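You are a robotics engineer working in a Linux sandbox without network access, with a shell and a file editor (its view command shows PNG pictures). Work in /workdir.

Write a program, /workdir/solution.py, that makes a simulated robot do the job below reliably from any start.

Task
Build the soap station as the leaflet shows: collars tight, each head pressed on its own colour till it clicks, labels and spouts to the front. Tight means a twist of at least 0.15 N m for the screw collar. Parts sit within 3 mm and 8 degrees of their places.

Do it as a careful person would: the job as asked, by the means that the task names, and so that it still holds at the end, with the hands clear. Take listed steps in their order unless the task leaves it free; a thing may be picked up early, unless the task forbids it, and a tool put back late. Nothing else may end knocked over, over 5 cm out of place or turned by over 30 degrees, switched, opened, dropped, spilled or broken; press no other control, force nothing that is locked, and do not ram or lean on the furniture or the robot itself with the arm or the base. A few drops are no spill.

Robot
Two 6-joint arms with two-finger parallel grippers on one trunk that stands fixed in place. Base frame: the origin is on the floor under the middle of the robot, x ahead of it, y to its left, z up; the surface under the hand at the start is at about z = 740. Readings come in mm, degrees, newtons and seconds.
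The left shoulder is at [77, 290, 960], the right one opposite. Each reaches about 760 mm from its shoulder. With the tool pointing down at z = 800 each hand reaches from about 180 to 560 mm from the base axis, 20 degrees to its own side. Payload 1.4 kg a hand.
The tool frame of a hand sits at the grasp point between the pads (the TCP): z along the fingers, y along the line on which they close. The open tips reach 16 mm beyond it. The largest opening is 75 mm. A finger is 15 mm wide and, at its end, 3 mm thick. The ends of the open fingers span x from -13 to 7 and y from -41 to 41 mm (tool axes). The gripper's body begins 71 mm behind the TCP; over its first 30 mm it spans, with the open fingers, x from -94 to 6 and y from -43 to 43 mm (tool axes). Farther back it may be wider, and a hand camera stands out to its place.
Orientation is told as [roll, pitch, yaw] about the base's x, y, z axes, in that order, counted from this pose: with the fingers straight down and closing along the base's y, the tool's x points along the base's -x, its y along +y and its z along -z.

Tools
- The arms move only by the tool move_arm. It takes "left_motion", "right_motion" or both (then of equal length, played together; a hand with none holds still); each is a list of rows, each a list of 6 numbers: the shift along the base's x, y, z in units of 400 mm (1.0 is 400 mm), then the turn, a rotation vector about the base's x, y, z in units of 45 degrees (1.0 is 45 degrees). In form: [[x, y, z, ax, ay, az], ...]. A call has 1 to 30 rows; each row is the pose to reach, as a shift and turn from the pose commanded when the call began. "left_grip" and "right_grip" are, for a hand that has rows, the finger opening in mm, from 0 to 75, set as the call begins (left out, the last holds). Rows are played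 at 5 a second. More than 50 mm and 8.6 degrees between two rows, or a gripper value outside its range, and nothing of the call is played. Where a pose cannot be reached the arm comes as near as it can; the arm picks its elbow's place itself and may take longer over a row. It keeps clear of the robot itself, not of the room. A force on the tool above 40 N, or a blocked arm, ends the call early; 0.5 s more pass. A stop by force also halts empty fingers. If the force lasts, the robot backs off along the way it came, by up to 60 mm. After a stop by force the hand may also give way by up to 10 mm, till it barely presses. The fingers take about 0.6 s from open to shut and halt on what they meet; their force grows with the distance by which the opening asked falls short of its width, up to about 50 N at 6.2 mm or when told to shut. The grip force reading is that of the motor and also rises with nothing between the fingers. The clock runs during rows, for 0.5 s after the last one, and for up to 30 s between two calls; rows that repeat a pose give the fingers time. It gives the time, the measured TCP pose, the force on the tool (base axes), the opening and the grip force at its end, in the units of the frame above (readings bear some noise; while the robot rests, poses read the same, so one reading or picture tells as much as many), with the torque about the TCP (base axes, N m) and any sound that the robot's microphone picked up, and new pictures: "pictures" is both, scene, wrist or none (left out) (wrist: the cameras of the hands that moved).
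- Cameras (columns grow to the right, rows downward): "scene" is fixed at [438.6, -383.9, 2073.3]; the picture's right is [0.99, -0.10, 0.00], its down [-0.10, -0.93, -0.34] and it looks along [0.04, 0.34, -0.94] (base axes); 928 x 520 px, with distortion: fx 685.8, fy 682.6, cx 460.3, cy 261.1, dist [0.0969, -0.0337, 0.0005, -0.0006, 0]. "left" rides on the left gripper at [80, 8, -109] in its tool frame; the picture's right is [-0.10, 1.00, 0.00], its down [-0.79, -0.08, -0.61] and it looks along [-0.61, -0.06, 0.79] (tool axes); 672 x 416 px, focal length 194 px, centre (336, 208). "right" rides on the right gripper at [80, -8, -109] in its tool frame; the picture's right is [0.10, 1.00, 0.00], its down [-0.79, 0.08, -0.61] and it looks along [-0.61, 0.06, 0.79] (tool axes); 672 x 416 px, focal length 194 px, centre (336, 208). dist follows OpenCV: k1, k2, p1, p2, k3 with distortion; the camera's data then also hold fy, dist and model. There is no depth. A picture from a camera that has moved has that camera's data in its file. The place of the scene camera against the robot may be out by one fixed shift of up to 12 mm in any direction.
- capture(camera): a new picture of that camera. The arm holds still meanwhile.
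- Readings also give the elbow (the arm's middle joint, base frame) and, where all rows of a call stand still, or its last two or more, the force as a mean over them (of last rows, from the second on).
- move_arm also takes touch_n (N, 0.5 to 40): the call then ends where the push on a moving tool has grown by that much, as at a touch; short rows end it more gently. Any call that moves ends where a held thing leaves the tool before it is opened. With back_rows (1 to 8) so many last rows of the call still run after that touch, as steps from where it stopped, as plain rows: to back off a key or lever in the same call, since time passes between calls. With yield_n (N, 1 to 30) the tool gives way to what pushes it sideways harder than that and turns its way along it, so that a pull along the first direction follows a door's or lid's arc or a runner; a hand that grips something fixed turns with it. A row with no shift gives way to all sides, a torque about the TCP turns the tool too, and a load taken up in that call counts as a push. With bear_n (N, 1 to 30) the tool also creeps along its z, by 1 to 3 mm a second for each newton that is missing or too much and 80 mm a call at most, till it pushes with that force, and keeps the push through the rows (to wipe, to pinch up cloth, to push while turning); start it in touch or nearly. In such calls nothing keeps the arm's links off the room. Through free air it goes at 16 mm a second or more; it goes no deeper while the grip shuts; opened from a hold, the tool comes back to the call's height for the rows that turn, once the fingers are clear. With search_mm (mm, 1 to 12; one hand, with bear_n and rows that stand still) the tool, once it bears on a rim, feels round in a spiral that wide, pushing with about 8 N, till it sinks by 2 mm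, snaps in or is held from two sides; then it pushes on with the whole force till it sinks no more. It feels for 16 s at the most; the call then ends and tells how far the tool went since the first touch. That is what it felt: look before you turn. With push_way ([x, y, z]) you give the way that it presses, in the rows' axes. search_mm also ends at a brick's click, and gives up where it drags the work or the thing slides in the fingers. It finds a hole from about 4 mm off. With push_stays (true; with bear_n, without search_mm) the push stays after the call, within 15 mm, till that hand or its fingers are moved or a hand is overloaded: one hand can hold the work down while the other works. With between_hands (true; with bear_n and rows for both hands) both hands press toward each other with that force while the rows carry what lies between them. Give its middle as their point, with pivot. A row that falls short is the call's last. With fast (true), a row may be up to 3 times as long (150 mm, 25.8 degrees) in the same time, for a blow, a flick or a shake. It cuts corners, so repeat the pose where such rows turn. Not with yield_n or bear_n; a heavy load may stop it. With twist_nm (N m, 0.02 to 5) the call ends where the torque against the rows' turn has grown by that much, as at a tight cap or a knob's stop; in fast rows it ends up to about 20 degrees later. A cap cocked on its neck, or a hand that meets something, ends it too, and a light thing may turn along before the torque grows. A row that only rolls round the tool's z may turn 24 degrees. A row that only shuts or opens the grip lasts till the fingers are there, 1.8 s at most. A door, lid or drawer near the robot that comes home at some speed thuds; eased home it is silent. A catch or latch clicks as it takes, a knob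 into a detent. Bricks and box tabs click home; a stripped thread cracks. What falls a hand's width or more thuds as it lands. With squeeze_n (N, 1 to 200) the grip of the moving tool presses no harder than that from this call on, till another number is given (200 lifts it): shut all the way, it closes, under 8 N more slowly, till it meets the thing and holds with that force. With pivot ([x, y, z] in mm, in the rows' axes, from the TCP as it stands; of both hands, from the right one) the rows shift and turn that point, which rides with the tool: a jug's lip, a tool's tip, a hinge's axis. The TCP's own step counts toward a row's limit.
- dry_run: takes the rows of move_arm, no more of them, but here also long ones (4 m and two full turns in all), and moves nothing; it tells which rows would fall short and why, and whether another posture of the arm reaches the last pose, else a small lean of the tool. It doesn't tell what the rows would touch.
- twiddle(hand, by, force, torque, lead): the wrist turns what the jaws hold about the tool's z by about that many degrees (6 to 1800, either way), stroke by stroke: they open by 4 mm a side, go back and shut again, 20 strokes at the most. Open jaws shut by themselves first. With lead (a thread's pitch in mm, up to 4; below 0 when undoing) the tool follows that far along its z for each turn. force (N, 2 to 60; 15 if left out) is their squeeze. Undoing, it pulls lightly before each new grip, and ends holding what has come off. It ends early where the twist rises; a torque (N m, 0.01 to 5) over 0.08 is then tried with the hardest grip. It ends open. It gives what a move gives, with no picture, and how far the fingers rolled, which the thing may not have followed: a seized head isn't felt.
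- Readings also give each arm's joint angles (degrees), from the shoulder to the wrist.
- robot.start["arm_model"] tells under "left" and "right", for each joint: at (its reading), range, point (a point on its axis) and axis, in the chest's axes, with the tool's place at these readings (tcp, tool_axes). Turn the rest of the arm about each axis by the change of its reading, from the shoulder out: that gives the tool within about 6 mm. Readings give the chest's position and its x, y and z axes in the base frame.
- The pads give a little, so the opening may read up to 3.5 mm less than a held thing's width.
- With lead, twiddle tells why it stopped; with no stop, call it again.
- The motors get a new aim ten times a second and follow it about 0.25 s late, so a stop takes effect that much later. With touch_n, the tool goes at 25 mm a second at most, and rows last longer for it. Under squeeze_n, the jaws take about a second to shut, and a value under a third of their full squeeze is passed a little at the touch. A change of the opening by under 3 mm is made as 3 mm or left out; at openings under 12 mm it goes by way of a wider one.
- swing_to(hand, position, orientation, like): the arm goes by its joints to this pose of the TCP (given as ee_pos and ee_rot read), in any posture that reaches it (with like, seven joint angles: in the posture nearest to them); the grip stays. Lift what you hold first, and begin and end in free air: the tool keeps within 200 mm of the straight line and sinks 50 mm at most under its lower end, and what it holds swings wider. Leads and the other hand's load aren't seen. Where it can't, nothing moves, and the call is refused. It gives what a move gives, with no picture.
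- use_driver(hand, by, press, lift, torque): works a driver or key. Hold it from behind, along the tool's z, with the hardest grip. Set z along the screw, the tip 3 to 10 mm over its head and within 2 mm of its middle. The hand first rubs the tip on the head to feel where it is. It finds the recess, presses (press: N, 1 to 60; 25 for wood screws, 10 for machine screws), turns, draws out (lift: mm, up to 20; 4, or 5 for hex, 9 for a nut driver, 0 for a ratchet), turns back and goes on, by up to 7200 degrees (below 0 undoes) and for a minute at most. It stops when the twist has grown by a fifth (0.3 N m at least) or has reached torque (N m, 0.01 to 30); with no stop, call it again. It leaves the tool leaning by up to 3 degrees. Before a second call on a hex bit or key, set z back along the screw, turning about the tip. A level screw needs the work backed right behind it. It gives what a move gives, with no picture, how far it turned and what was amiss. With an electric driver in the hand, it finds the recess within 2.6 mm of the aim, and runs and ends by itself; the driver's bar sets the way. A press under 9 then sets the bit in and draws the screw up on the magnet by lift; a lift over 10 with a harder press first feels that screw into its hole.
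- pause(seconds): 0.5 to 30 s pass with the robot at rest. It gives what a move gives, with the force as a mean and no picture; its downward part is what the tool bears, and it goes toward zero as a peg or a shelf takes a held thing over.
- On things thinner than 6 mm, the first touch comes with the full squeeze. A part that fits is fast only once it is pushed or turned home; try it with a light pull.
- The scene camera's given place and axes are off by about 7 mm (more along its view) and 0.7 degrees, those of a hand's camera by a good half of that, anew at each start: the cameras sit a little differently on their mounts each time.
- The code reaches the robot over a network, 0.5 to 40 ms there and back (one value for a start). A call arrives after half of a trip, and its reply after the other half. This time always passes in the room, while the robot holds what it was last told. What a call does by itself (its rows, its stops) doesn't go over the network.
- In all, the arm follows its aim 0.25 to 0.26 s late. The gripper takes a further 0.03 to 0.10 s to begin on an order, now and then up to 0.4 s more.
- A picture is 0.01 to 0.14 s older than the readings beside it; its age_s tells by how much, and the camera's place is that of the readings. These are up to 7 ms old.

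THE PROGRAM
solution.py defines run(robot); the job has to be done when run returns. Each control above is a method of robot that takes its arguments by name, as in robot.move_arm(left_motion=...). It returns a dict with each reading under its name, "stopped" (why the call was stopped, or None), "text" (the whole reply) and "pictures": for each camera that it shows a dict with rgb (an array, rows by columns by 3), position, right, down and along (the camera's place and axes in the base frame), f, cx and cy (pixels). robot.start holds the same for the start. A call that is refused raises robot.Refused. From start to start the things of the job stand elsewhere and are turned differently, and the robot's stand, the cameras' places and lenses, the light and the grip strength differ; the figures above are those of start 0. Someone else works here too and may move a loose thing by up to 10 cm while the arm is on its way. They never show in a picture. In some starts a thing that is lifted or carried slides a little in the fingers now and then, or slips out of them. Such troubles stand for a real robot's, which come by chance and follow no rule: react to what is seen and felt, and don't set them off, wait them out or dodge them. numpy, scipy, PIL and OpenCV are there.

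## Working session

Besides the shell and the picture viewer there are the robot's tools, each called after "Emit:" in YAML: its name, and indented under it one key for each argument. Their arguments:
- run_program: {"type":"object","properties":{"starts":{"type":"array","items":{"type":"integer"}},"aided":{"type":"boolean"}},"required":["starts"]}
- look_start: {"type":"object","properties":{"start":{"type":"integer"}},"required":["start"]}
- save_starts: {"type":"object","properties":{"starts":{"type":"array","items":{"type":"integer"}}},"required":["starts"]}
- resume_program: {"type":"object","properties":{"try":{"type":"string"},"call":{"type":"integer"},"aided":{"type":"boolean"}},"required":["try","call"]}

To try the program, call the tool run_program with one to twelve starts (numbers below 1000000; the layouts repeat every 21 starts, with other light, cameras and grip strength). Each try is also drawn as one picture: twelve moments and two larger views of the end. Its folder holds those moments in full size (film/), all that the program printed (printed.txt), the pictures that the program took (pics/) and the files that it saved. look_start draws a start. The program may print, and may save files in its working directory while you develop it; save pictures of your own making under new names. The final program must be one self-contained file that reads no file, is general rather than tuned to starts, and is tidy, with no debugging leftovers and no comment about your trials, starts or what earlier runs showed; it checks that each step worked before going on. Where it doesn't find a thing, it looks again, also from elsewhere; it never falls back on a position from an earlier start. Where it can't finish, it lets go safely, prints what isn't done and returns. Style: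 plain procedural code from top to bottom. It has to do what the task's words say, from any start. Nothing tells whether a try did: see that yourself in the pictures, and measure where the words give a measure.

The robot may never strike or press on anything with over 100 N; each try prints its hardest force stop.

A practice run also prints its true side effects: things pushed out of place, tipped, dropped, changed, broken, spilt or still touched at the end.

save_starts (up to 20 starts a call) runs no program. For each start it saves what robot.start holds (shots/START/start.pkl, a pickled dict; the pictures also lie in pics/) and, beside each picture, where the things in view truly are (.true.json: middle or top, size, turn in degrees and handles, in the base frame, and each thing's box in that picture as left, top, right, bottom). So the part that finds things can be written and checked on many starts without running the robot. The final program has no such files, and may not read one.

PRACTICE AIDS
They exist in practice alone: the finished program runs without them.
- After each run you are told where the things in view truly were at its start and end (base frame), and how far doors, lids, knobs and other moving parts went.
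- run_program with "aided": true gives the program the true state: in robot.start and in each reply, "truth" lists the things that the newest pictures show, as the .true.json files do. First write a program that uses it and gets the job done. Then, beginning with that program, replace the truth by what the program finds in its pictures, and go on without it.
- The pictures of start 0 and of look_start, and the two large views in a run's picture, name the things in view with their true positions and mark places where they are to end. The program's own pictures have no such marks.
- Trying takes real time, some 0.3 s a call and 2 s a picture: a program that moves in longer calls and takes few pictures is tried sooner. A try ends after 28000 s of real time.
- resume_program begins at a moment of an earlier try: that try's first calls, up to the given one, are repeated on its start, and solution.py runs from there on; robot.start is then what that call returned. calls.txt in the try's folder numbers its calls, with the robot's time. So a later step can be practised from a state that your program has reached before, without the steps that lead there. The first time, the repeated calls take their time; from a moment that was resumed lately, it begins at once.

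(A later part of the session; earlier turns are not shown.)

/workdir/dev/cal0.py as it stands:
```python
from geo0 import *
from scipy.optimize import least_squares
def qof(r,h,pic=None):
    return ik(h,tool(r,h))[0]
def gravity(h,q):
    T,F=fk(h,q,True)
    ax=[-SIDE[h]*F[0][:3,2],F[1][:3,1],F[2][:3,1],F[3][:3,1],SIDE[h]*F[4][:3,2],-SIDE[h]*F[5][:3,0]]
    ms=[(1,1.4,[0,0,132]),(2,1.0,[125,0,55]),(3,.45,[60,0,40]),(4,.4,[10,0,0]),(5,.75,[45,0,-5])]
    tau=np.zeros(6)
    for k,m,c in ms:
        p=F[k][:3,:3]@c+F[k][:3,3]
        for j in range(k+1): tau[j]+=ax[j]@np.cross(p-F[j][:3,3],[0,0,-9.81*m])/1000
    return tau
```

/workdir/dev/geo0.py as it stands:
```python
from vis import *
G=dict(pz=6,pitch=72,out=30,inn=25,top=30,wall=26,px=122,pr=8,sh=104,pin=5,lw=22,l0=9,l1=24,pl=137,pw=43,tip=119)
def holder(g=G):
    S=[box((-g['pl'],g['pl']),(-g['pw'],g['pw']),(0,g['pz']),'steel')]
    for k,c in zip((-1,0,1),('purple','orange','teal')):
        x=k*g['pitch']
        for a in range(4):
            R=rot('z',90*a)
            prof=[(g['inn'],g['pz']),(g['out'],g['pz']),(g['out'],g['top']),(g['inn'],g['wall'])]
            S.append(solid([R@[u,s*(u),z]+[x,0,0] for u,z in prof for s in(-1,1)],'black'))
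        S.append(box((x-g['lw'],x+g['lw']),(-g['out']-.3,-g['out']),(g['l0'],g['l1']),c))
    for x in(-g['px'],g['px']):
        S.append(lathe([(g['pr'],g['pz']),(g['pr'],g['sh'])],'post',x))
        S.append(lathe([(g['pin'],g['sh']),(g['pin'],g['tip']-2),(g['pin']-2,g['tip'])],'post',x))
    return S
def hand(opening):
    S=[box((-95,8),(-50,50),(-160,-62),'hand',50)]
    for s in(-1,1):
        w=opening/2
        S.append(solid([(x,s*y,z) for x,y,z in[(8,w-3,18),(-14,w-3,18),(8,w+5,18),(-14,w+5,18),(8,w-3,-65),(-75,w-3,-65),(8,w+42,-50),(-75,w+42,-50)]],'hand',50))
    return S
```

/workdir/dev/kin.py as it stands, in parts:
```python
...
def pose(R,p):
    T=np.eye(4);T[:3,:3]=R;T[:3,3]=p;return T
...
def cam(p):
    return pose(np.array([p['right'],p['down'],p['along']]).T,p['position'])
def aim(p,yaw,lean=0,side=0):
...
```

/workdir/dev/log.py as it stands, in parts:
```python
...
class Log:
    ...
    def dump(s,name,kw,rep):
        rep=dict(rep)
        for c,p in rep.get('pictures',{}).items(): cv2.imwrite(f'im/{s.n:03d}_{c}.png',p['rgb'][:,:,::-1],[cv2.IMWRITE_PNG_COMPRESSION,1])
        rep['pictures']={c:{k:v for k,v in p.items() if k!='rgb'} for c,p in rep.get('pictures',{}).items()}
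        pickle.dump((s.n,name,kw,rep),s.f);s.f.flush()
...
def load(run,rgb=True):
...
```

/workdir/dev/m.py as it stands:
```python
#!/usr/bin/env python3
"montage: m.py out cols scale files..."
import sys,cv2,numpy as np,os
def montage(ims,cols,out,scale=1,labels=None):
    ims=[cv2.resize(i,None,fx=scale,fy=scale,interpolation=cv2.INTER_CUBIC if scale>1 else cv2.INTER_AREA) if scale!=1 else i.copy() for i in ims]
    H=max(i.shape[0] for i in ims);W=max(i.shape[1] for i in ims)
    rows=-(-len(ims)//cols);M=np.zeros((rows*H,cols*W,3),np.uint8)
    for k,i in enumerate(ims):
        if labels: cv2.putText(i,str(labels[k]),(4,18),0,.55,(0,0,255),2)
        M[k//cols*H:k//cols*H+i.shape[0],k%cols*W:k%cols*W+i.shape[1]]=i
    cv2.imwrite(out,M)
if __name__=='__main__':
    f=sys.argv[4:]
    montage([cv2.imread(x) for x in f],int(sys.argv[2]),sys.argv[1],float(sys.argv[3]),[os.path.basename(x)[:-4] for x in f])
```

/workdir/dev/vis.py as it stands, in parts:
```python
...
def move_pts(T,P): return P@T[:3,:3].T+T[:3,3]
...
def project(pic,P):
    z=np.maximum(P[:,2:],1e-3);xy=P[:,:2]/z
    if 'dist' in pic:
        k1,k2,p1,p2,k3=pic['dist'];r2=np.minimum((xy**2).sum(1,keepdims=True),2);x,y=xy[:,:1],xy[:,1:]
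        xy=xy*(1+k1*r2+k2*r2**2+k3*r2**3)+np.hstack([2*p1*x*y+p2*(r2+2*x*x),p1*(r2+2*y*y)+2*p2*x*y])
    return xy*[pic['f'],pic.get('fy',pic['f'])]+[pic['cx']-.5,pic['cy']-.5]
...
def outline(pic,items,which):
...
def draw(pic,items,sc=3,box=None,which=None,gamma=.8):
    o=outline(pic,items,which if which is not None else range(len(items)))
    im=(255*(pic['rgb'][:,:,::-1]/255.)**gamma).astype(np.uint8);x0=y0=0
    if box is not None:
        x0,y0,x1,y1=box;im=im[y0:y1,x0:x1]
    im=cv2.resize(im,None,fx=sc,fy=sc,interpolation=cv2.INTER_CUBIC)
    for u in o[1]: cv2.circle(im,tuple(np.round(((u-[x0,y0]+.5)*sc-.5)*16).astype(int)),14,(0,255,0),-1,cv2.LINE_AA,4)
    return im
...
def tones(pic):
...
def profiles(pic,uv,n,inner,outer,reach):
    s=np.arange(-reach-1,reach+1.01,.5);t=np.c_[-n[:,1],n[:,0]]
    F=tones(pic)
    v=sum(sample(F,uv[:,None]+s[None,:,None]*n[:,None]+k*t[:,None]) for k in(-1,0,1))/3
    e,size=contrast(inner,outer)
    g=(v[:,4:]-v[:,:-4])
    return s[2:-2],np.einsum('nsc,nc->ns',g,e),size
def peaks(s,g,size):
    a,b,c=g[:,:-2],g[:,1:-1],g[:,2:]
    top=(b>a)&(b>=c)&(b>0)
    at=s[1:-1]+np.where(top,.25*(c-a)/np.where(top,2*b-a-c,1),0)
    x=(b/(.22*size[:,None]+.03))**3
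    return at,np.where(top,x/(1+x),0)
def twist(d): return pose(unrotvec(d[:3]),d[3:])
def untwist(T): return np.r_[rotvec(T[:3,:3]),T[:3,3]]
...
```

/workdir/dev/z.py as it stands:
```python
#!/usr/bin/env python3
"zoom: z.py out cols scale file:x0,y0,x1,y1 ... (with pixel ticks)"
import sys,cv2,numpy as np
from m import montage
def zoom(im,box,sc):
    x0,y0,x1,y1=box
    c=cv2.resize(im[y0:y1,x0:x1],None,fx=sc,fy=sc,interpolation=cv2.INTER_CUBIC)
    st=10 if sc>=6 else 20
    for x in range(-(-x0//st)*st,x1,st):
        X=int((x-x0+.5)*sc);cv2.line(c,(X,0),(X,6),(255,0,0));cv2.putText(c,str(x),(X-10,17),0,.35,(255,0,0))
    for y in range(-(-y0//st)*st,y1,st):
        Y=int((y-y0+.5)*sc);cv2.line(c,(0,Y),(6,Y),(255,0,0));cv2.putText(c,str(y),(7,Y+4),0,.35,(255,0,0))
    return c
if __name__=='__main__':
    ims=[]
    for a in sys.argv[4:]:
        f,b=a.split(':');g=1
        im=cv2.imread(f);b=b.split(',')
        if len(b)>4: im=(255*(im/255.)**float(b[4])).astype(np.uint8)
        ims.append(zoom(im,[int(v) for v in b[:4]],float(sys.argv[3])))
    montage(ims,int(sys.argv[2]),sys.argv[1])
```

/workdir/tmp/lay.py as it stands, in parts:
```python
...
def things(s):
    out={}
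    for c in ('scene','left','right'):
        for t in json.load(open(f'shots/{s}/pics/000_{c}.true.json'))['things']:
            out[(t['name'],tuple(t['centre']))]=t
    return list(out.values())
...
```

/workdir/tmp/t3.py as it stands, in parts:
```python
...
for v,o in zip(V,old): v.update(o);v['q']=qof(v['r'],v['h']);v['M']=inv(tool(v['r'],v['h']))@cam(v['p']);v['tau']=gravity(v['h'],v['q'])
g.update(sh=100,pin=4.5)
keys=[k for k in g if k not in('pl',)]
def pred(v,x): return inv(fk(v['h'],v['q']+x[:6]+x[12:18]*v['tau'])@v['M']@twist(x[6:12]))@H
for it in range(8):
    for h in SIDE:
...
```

View /workdir/tmp/a.png

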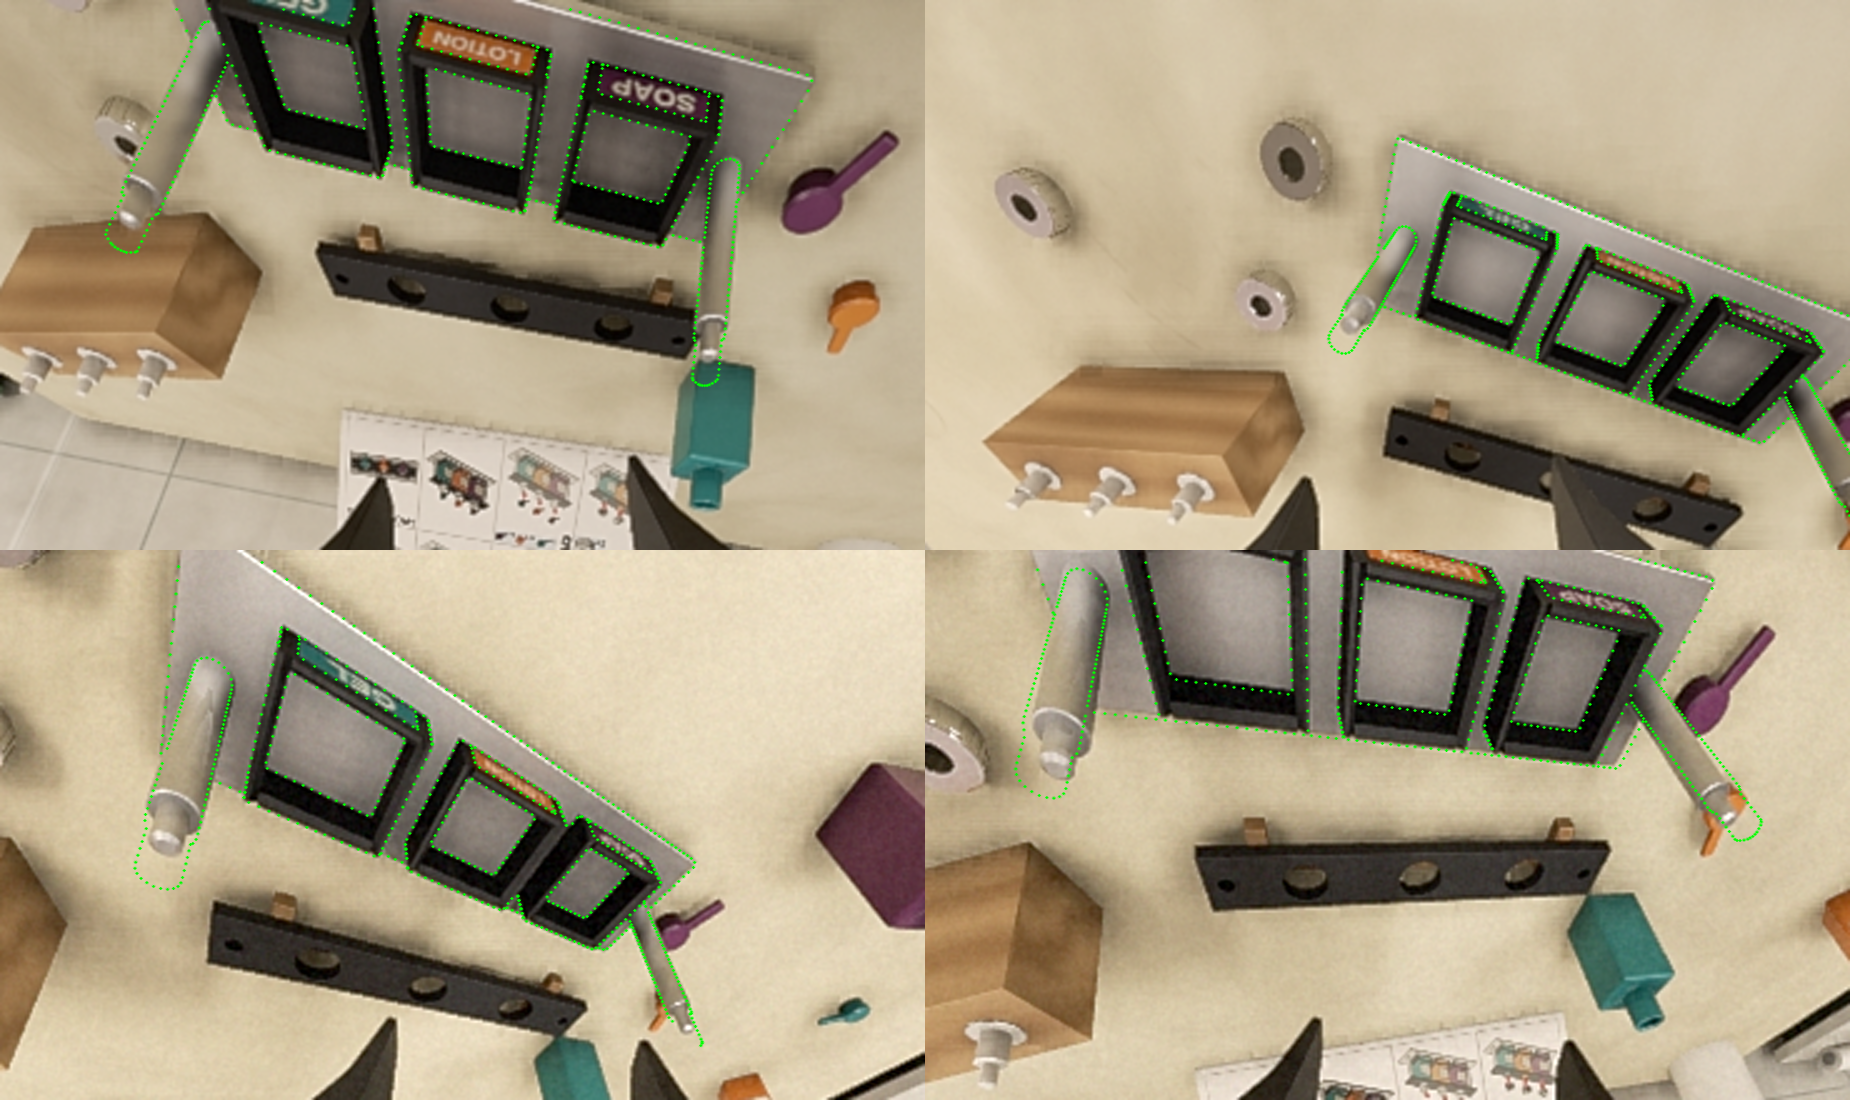

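```bash
cd /workdir; cat > tmp/t4.py <<'E'
exec(open('/workdir/tmp/t2.py').read().split("g=dict(G)")[0])
from cal0 import *
g,old=pickle.load(open('tmp/v6b.pkl','rb'))
D={}
for v,o in zip(V,old): v.update(o);D[v['n']]=v
def tri(obs):
    f=lambda P:np.concatenate([project(D[n]['p'],move_pts(D[n]['T'],P[None]))[0]-u for n,u in obs.items()])
    r=least_squares(f,[0,0,100.]);print(r.x,r.fun)
tri({3:(413.5,141.8),41:(404.2,190.5),43:(450.2,105.5)})
tri({3:(181.8,87.8),41:(196.5,116.8),43:(182.5,86.5),64:(352+362/3-.5,130+(1147-600)/3-.5)})
tri({3:(187.2,75.2),41:(160+119/3-.5,312/3-.5),43:(150+105/3-.5,215/3-.5)})
import sys;sys.path.insert(0,'tmp')
from lay import things
print(set((t['name'],tuple(t['size'])) for s in range(40) for t in things(s)))
E
python3 tmp/t4.py; R=runs/006_start1/im; python3 dev/z.py tmp/a.png 3 6 $R/067_right.png:370,140,480,230,0.7 $R/067_right.png:562,220,672,330,0.7 $R/064_right.png:400,230,510,330,0.7
```

```text
[-125.45    3.12  106.24] [-0.25 -0.6  -1.74  0.46  1.37 -0.02]
[122.24   0.97 108.56] [ 2.42 -0.04  0.97  2.68 -1.74 -4.05 -1.24  1.53]
[123.4    1.52  91.8 ] [ 2.2  -0.06  0.21  1.88 -2.14 -1.34]
{('screw collar', (33.0, 33.0, 18.0)), ('soap station holder', (274.0, 86.0, 119.0)), ('lotion bottle', (48.0, 48.0, 118.0)), ('pump head', (27.0, 54.0, 18.0)), ('bar rest', (212.0, 60.0, 12.0)), ('soap bottle', (48.0, 48.0, 118.0)), ('gel bottle', (48.0, 48.0, 118.0)), ('locking bar', (270.0, 42.0, 11.0)), ('soap station leaflet', (420.0, 193.0, 265.0)), ('pump holder', (180.0, 55.0, 100.0)), ('pump insert', (24.0, 24.0, 127.0))}
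```

View /workdir/tmp/a.png

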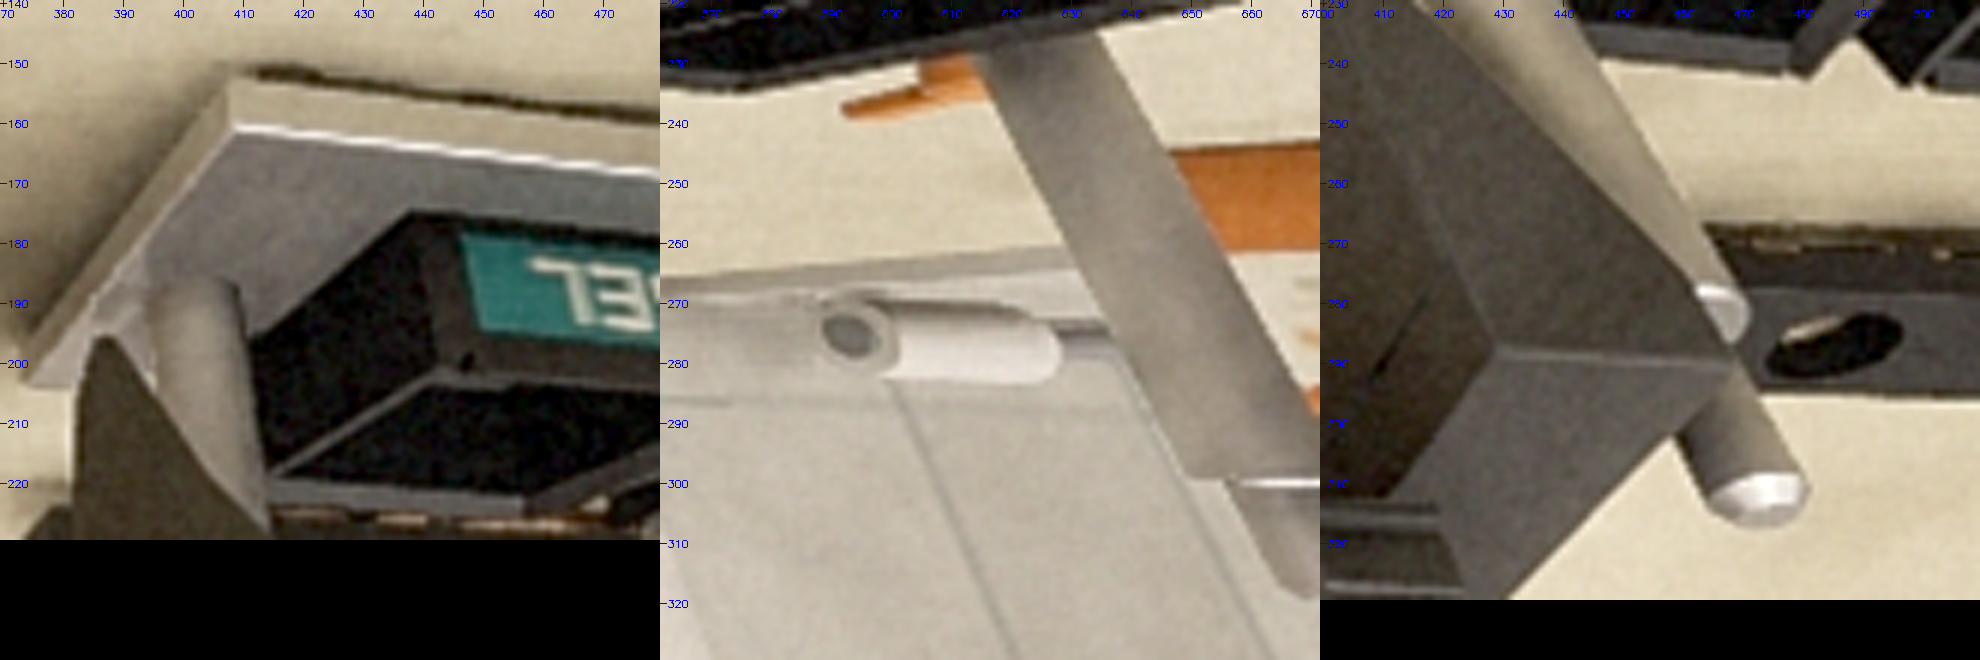

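```bash
cd /workdir; python3 - <<'E'
s=open('dev/geo0.py').read()
s=s.replace("(0,g['pz']),'steel')]","(g['pz']-.3,g['pz']),'steel')]")
open('dev/geo0.py','w').write(s)
s=open('tmp/t3.py').read()
s=s.replace("g.update(sh=100,pin=4.5)","g.update(sh=102,pin=4.,tip=119,pz=10,top=33,wall=29,l0=12,l1=26,pw=43,pr=6.5)\nfor v in V: v['T']=v['T']@twist([0,0,0,0,0,-4.7])")
s=s.replace("not in('pl',)","not in('pl','pz')").replace("range(8)","range(12)").replace("it==7","it==11").replace("it<6","it<10")
open('tmp/t3.py','w').write(s)
E
python3 tmp/t3.py | tail -8; python3 tmp/t4.py | head -3
```

```text
8 6 0.58 pz=10.0 pitch=75.3 out=29.6 inn=25.3 top=33.9 wall=31.2 px=122.9 pr=6.3 sh=101.7 pin=3.1 lw=23.3 l0=11.2 l1=27.6 pl=137.0 pw=43.0 tip=117.4
9 6 0.58 pz=10.0 pitch=75.2 out=29.6 inn=25.3 top=33.9 wall=31.2 px=122.8 pr=6.3 sh=101.7 pin=3.1 lw=23.3 l0=11.3 l1=27.6 pl=137.0 pw=43.0 tip=117.3
10 6 0.58 pz=10.0 pitch=75.2 out=29.6 inn=25.3 top=33.9 wall=31.2 px=122.8 pr=6.3 sh=101.7 pin=3.1 lw=23.3 l0=11.3 l1=27.7 pl=137.0 pw=43.0 tip=117.2
left 24 [ 0.46 -6.51  5.33 -5.04 -0.92  3.37 -0.54  0.64  0.25  0.12 -2.22 -9.24 -0.    0.32 -0.06 -0.13  2.25  0.01] [1.04 0.52 0.33 2.43 2.01 1.61]
right 24 [-0.13 -0.91 -0.04 -1.17 -0.36  0.2  -0.25 -0.07  0.04 -0.96 -5.5  -6.41  0.    0.07  0.15  0.21  0.24  0.  ] [0.38 0.29 0.29 0.81 1.4  0.95]
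11 6 0.58 pz=10.0 pitch=75.2 out=29.6 inn=25.3 top=33.9 wall=31.3 px=122.8 pr=6.3 sh=101.8 pin=3.1 lw=23.3 l0=11.3 l1=27.7 pl=137.0 pw=42.9 tip=117.2
[0.65 0.69 0.58 0.57 0.66 0.65 0.66 0.65 0.48 0.65 0.49 0.67 0.59 0.59 0.56 0.65 0.59 0.55 0.68 0.47 0.4  0.57 0.48 0.53 0.62 0.66 0.58 0.45 0.57 0.65 0.57 0.41 0.67
 0.54 0.59 0.6  0.67 0.64 0.54 0.6  0.55 0.57 0.54 0.67 0.65 0.27 0.67 0.63 0.49 0.58 0.59]
[-124.22    2.87  111.93] [-0.34 -1.02 -1.32  0.22  1.39  0.58]
[122.34   0.19 114.33] [ 0.96 -0.6   0.16  0.82 -1.06 -0.1   0.12 -0.04]
[122.42  -0.74  98.88] [ 0.55 -0.71  1.12  0.15 -1.46  0.81]
```

View /workdir/tmp/a.png

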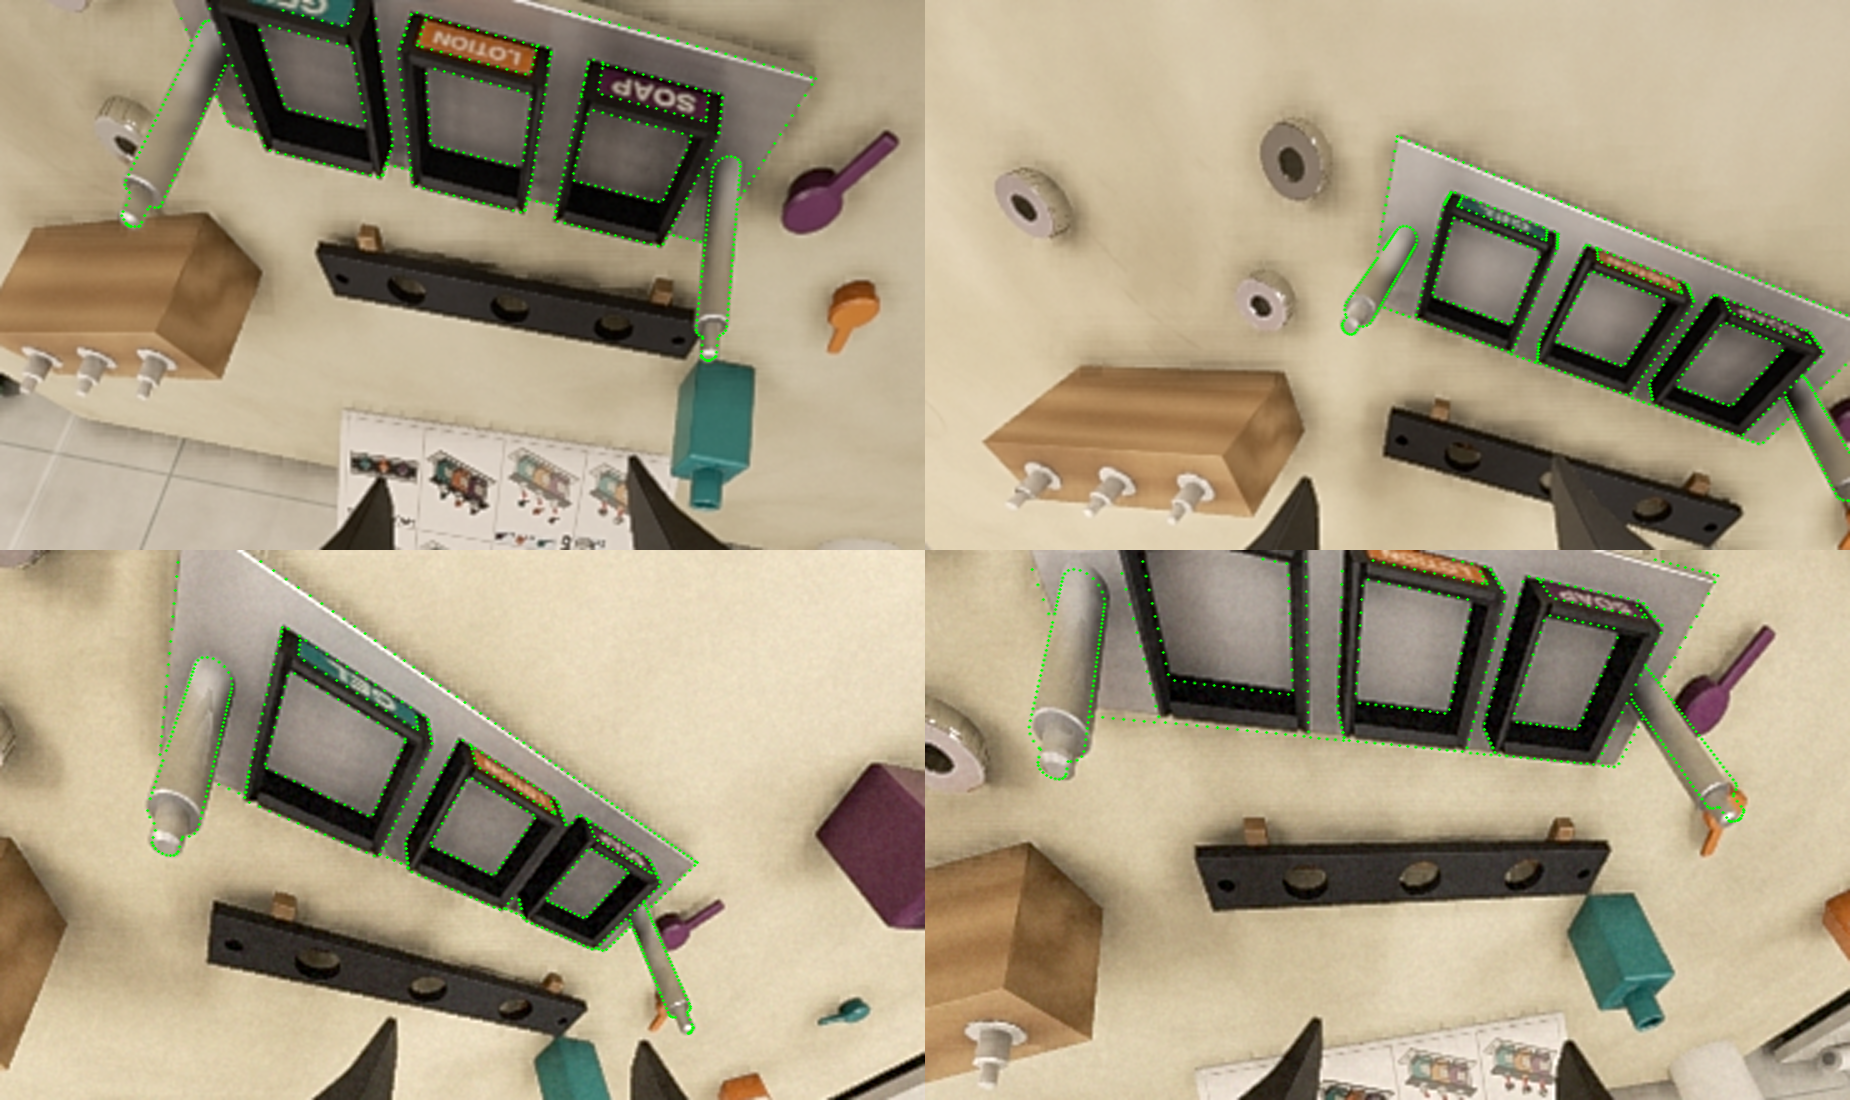

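```bash
cd /workdir; cat > dev/bundle.py <<'E'
from cal0 import *
def setlens(p,x):
    p['f']=194.2+x[0];p['cx']=336+x[1];p['cy']=208+x[2];p['dist']=np.array([x[3]/100,0,0,0,0])
def geostep(V,build,g,keys,lens=None,prior=np.diag([1,1,1,4,4,4.])**2,reach=4,shift=0,minshare=.3,damp=.3):
    S=build(g);m_=len(keys);N=m_+8;A=np.eye(N)*damp;b=np.zeros(N)
    Sd=[build({**g,k:g[k]+.002}) for k in keys];rs=[]
    for v in V:
        if lens is not None: tones(v['p']);setlens(v['p'],lens[v['h']])
        v['T'],v['H'],v['sh'],d=fit(v['p'],v['T'],S,prior,v['oth'],reach=reach,shift=shift)
        if v['sh']<minshare: continue
        P,uv,n,_,_,W,I=d['o'];p=move_pts(inv(d['T']),P);Jg=np.zeros((len(P),N))
        for j,sd in enumerate(Sd):
            q=p.copy()
            for i in set(I):
                m=I==i;D=np.linalg.norm(p[m][:,None]-sd[i]['points'][None],axis=2);k=D.argmin(1)
                q[m]=np.where(D.min(1)[:,None]<.02,sd[i]['points'][k],p[m])
            Jg[:,j]=((project(v['p'],move_pts(d['T'],q))-uv)*n).sum(1)/.002
        if lens is not None:
            for j in range(4):
                pp=dict(v['p']);setlens(pp,lens[v['h']]+np.eye(4)[j]*.01)
                Jg[:,m_+j+4*(v['h']=='right')]=((project(pp,P)-uv)*n).sum(1)/.01
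        J=d['J'];c=d['c'];K=np.linalg.solve((J.T*c)@J+np.linalg.inv(prior)*.1,(J.T*c)@Jg);Jr=Jg-J@K
        A+=(Jr.T*c)@Jr;b+=(Jr.T*c)@d['res'];rs.append(np.sqrt((c*d['res']**2).sum()/c.sum()))
    x=np.linalg.solve(A,b)*1.5
    for k,dx in zip(keys,x): g[k]+=dx
    if lens is not None: lens['left']+=x[m_:m_+4];lens['right']+=x[m_+4:]
    print(round(np.mean([v['sh'] for v in V]),3),round(np.mean(rs),3),' '.join(f'{k}={v:.1f}' for k,v in g.items()),lens or '')
E
cat > tmp/t5.py <<'E'
exec(open('/workdir/tmp/t2.py').read().split("g=dict(G)")[0])
from bundle import *
g,old=pickle.load(open('tmp/v6b.pkl','rb'))
for v,o in zip(V,old): v.update(o)
g.update(tip=114.5,sh=99,pin=3.8)
lens={h:np.zeros(4) for h in SIDE}
for it in range(14): geostep(V,holder,g,[k for k in g if k not in('pl','pz')],lens,minshare=.5)
pickle.dump((g,[{k:v[k] for k in('n','h','T','H','sh')} for v in V],lens),open('tmp/v6c.pkl','wb'))
S=holder(g)
montage([draw(v['p'],[(v['T'],s) for s in S]+v['oth'],3,b,range(len(S))) for v in V for n,b in((43,(150,0,470,130)),(64,(352,130,672,330)),(67,(352,130,672,330)),(3,(150,0,470,160))) if v['n']==n],2,'tmp/a.png')
E
python3 tmp/t5.py | sed -n '1p;4p;8p;14p'
```

```text
0.565 0.327 pz=10.0 pitch=75.2 out=29.6 inn=25.3 top=33.9 wall=31.2 px=122.8 pr=6.3 sh=99.1 pin=3.8 lw=23.3 l0=11.2 l1=27.7 pl=137.0 pw=43.0 tip=114.6 {'left': array([-0.13, -0.29, -0.04,  0.38]), 'right': array([-1.84,  0.02, -0.32, -0.11])}
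0.541 0.328 pz=10.0 pitch=75.3 out=29.6 inn=25.2 top=33.8 wall=31.1 px=122.7 pr=6.4 sh=99.2 pin=3.6 lw=23.3 l0=11.1 l1=27.7 pl=137.0 pw=43.0 tip=114.6 {'left': array([-0.07, -0.1 , -0.07,  0.3 ]), 'right': array([-2.41, -0.24, -0.65, -0.08])}
0.521 0.326 pz=10.0 pitch=75.4 out=29.7 inn=25.2 top=33.8 wall=31.1 px=122.8 pr=6.5 sh=99.3 pin=3.4 lw=23.3 l0=11.1 l1=27.7 pl=137.0 pw=43.0 tip=114.6 {'left': array([-0.17, -0.04, -0.06,  0.31]), 'right': array([-1.61,  0.31, -0.11, -0.09])}
0.513 0.32 pz=10.0 pitch=75.4 out=29.7 inn=25.3 top=33.8 wall=31.1 px=122.9 pr=6.5 sh=99.2 pin=3.4 lw=23.3 l0=11.1 l1=27.7 pl=137.0 pw=43.0 tip=114.6 {'left': array([-0.01, -0.  ,  0.12,  0.3 ]), 'right': array([-1.51,  0.07,  0.13, -0.1 ])}
```

View /workdir/tmp/a.png

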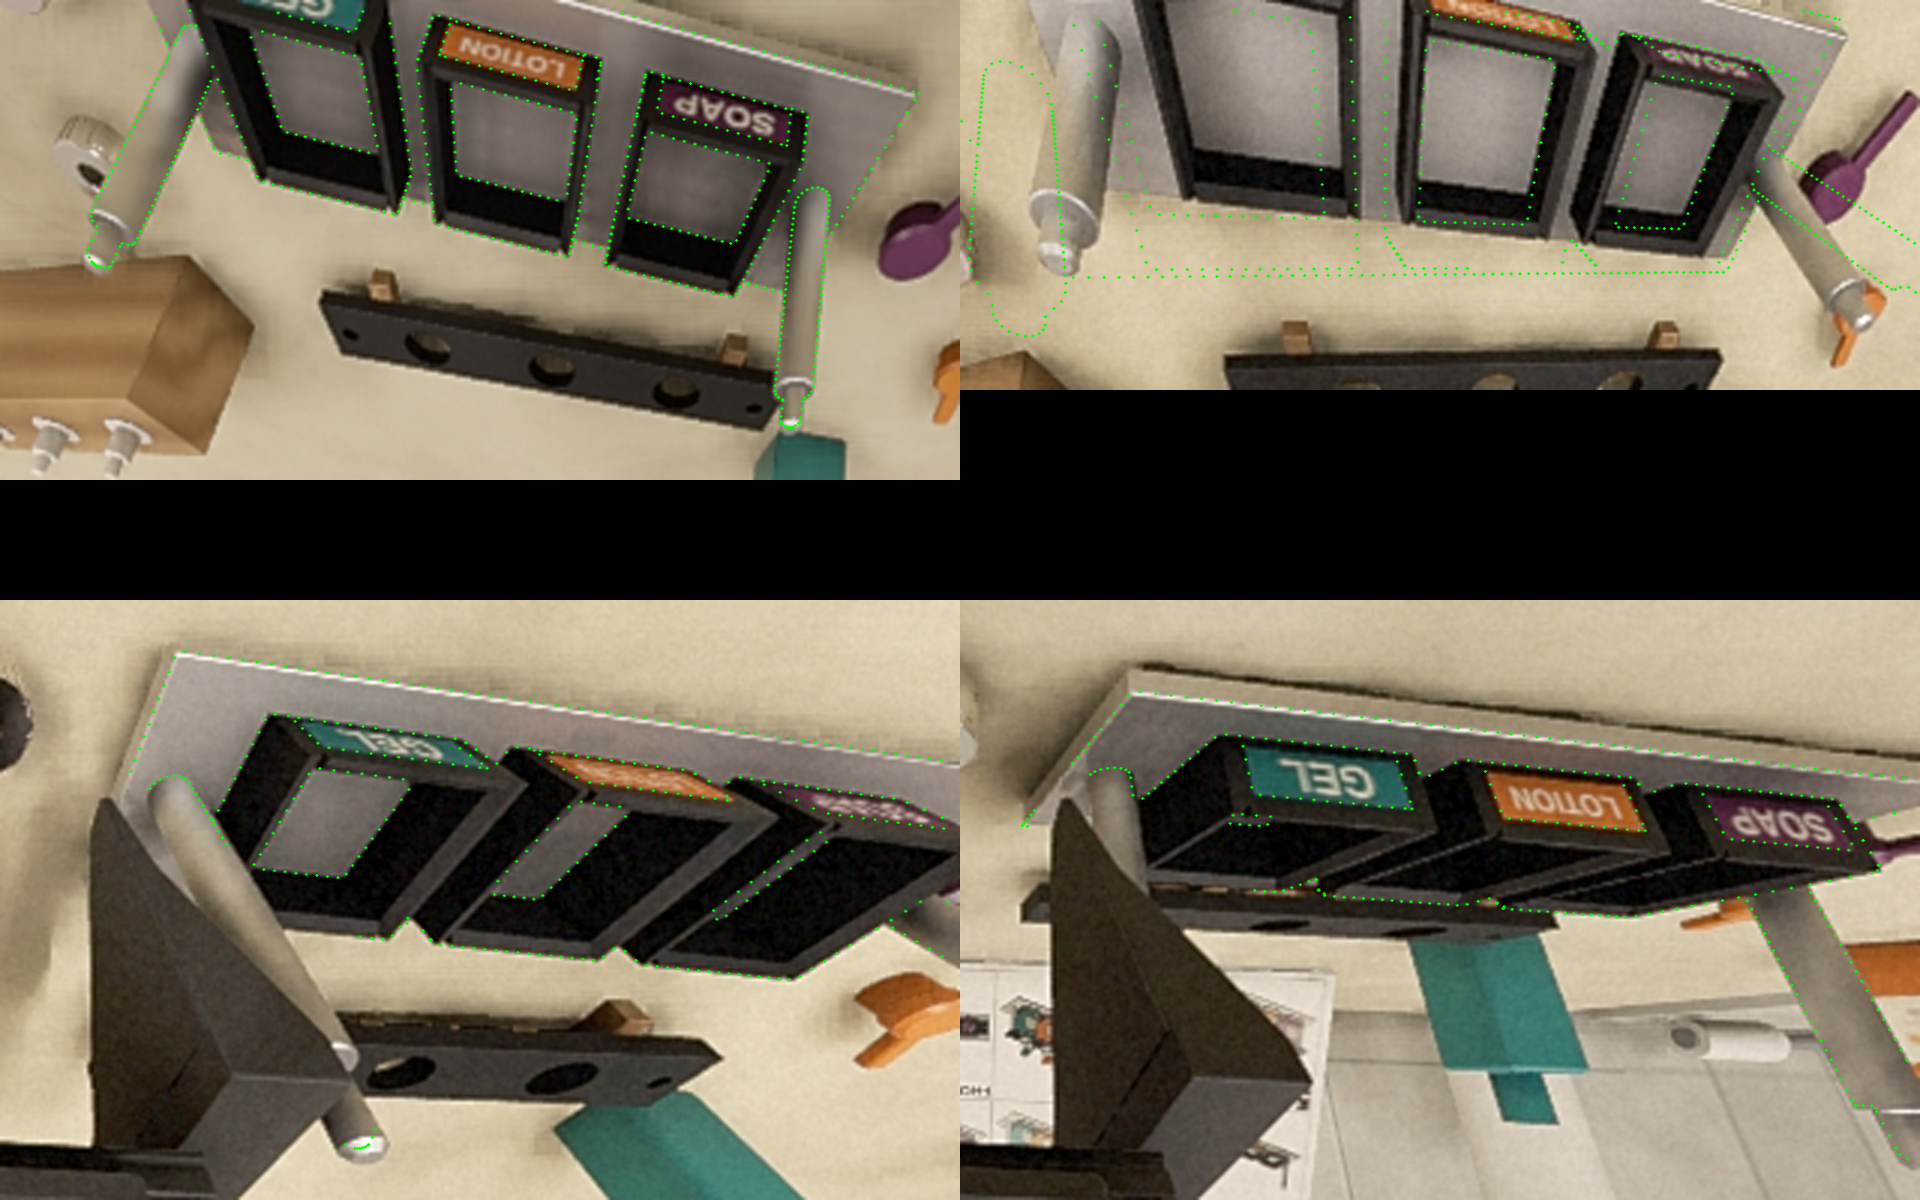

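```bash
cd /workdir; cat > tmp/t6.py <<'E'
exec(open('/workdir/tmp/t2.py').read().split("g=dict(G)")[0])
from bundle import *
g,old=pickle.load(open('tmp/v6b.pkl','rb'))
for v,o in zip(V,old): v.update(o)
v=[v for v in V if v['n']==43][0];S=holder(g);p=v['p'];T=v['T']
o=outline(p,[(T,s) for s in S]+v['oth'],range(len(S)))
P,uv,n,inner,outer,W=o[:6]
at,st=peaks(*profiles(p,uv,n,inner,outer,4))
im=draw(p,[(T,s) for s in S]+v['oth'],5,(150,0,470,130),range(len(S)))
for u,m,a,s in zip(uv,n,at,st):
    for k in np.where(s>.2)[0]:
        cv2.circle(im,tuple(((u+m*a[k]-[150,0]+.5)*5).astype(int)),2,(0,0,255),-1)
cv2.imwrite('tmp/a.png',im)
J=jac(p,T,P,n);print(np.abs(J).max(0),np.linalg.eigvalsh(J.T@J))
for k in range(4):
    T2,H_,sh,d=fit(p,T,S,np.diag([1,1,1,4,4,4.])**2,v['oth'],reach=4);print(untwist(inv(T)@T2),sh);T=T2
print(np.array([p['right'],p['down'],p['along']])@np.array([p['right'],p['down'],p['along']]).T*1e4)
print(T[:3,:3]@T[:3,:3].T*1e4)
E
python3 tmp/t6.py
```

```text
[4.84 4.54 2.89 2.36 3.3  2.  ] [  14.14   64.49  173.06  376.11  977.59 2930.7 ]
[ 2.14 -0.36 -0.29 -0.15  1.35 -0.46] 0.34027968330253267
[-0.15 -0.83  0.48  0.75 -0.41  2.56] 0.3276939636139584
[ 0.22 -0.88 -0.1   1.   -0.37  2.42] 0.265349541255983
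[ 1.66 -0.41 -0.02  0.01  0.96  0.09] 0.22770866859033334
[[ 9999.1      0.68     0.39]
 [    0.68  9999.75     0.38]
 [    0.39     0.38 10000.64]]
[[ 9999.1      0.68     0.39]
 [    0.68  9999.75     0.37]
 [    0.39     0.37 10000.64]]
```

View /workdir/tmp/a.png

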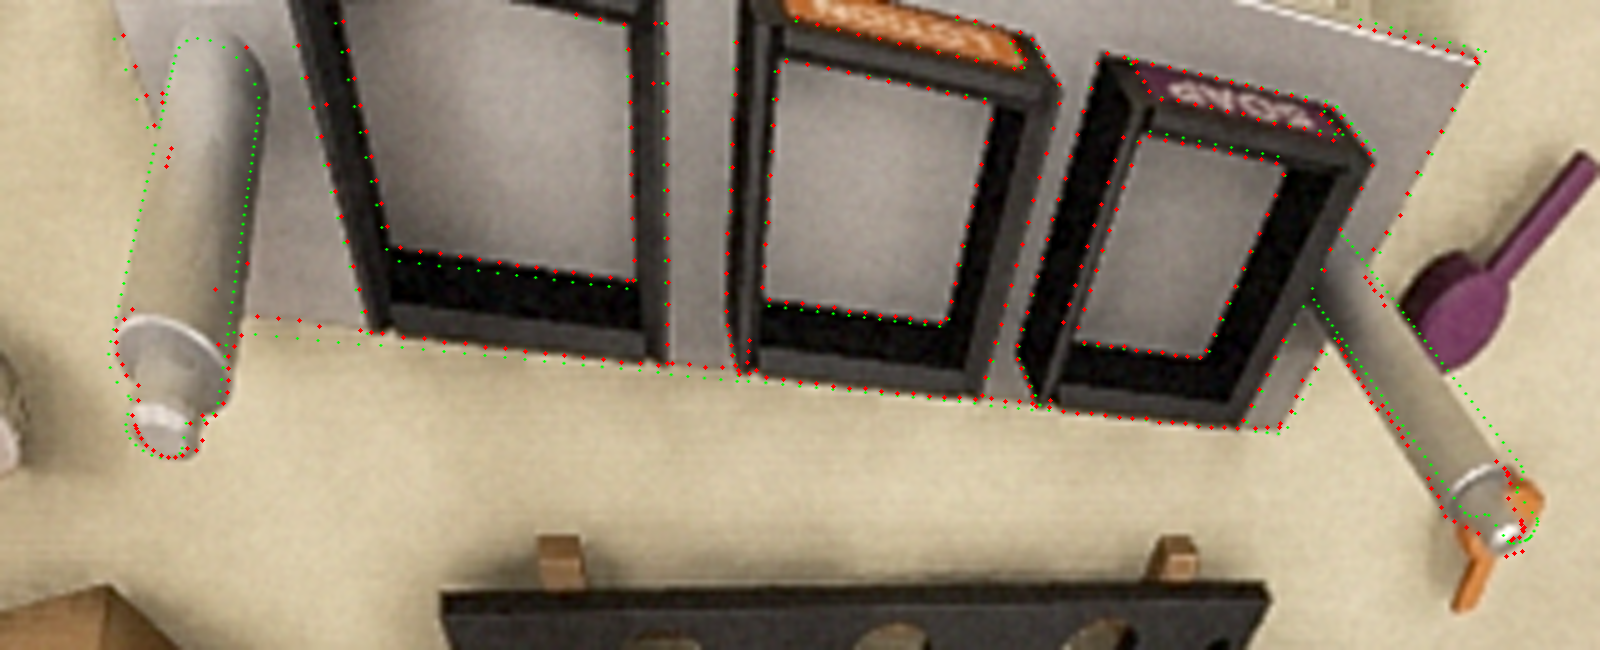

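```bash
cd /workdir; python3 - <<'E'
s=open('dev/kin.py').read()
s=s.replace("return pose(np.array([p['right'],p['down'],p['along']]).T,p['position'])","return pose(Rotation.from_matrix(np.array([p['right'],p['down'],p['along']]).T).as_matrix(),p['position'])")
open('dev/kin.py','w').write(s)
s=open('dev/vis.py').read()
s=s.replace("    return s[2:-2],np.einsum('nsc,nc->ns',g,e),size","""    shiny=np.isin(inner,SHINY)&~np.isin(outer,('black','hole'))
    return s[2:-2],np.where(shiny[:,None],np.linalg.norm(g*[1,1.5,1.5],axis=2),np.einsum('nsc,nc->ns',g,e)),np.where(shiny,.35,size)""")
s=s.replace("GAIN=","SHINY=('post','chrome','white')\nPAINT['chrome']=(.8,0,-.1)\nGAIN=",1)
open('dev/vis.py','w').write(s)
s=open('tmp/t3.py').read()
s=s.replace("tip=119,pz=10,top=33,wall=29","tip=117,pz=10,top=33.8,wall=31").replace("v['T']=v['T']@twist([0,0,0,0,0,-4.7])","v['T'][:3,:3]=Rotation.from_matrix(v['T'][:3,:3]).as_matrix();v['T']=v['T']@twist([0,0,0,0,0,-4.7])")
open('tmp/t3.py','w').write(s)
E
python3 tmp/t3.py | tail -7; python3 tmp/t4.py | head -3
```

```text
9 7 0.69 pz=10.0 pitch=75.3 out=29.8 inn=25.3 top=34.3 wall=31.9 px=122.5 pr=6.9 sh=101.0 pin=4.0 lw=23.5 l0=12.0 l1=28.6 pl=137.0 pw=42.8 tip=117.7
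10 6 0.69 pz=10.0 pitch=75.3 out=29.6 inn=25.3 top=34.1 wall=31.7 px=122.5 pr=6.9 sh=100.8 pin=4.0 lw=23.4 l0=11.3 l1=28.1 pl=137.0 pw=42.9 tip=117.4
left 25 [  0.46  -5.79   5.18  -4.93  -0.92   3.32  -0.09   0.56   0.17   0.77   1.28 -11.    -0.     0.32  -0.13  -0.     1.82   0.01] [0.68 0.3  0.18 2.75 1.64 1.09]
right 26 [-0.18 -0.87  0.14 -1.15 -0.41  0.19 -0.15 -0.18 -0.06 -0.57 -4.03 -8.24 -0.    0.08  0.11  0.12  0.55  0.  ] [0.23 0.18 0.13 0.95 1.06 0.87]
11 7 0.7 pz=10.0 pitch=75.3 out=29.6 inn=25.3 top=34.2 wall=31.7 px=122.5 pr=6.9 sh=100.8 pin=4.0 lw=23.4 l0=11.5 l1=28.2 pl=137.0 pw=42.9 tip=117.5
[0.74 0.74 0.69 0.64 0.74 0.71 0.7  0.7  0.64 0.73 0.66 0.73 0.65 0.73 0.68 0.7  0.73 0.66 0.71 0.61 0.64 0.72 0.68 0.66 0.66 0.76 0.65 0.78 0.67 0.71 0.68 0.59 0.74
 0.7  0.67 0.73 0.78 0.71 0.69 0.75 0.68 0.68 0.64 0.79 0.77 0.66 0.75 0.66 0.62 0.68 0.68]
[-122.78   -0.02  114.22] [-0.22 -1.2   0.28  0.06  0.35  1.1 ]
[122.47   0.21 115.31] [-0.06 -0.14 -0.59  0.58  0.28 -0.22  0.18 -0.26]
[122.71  -0.33  99.27] [-0.07 -0.37  0.34 -0.14 -0.23  0.49]
```

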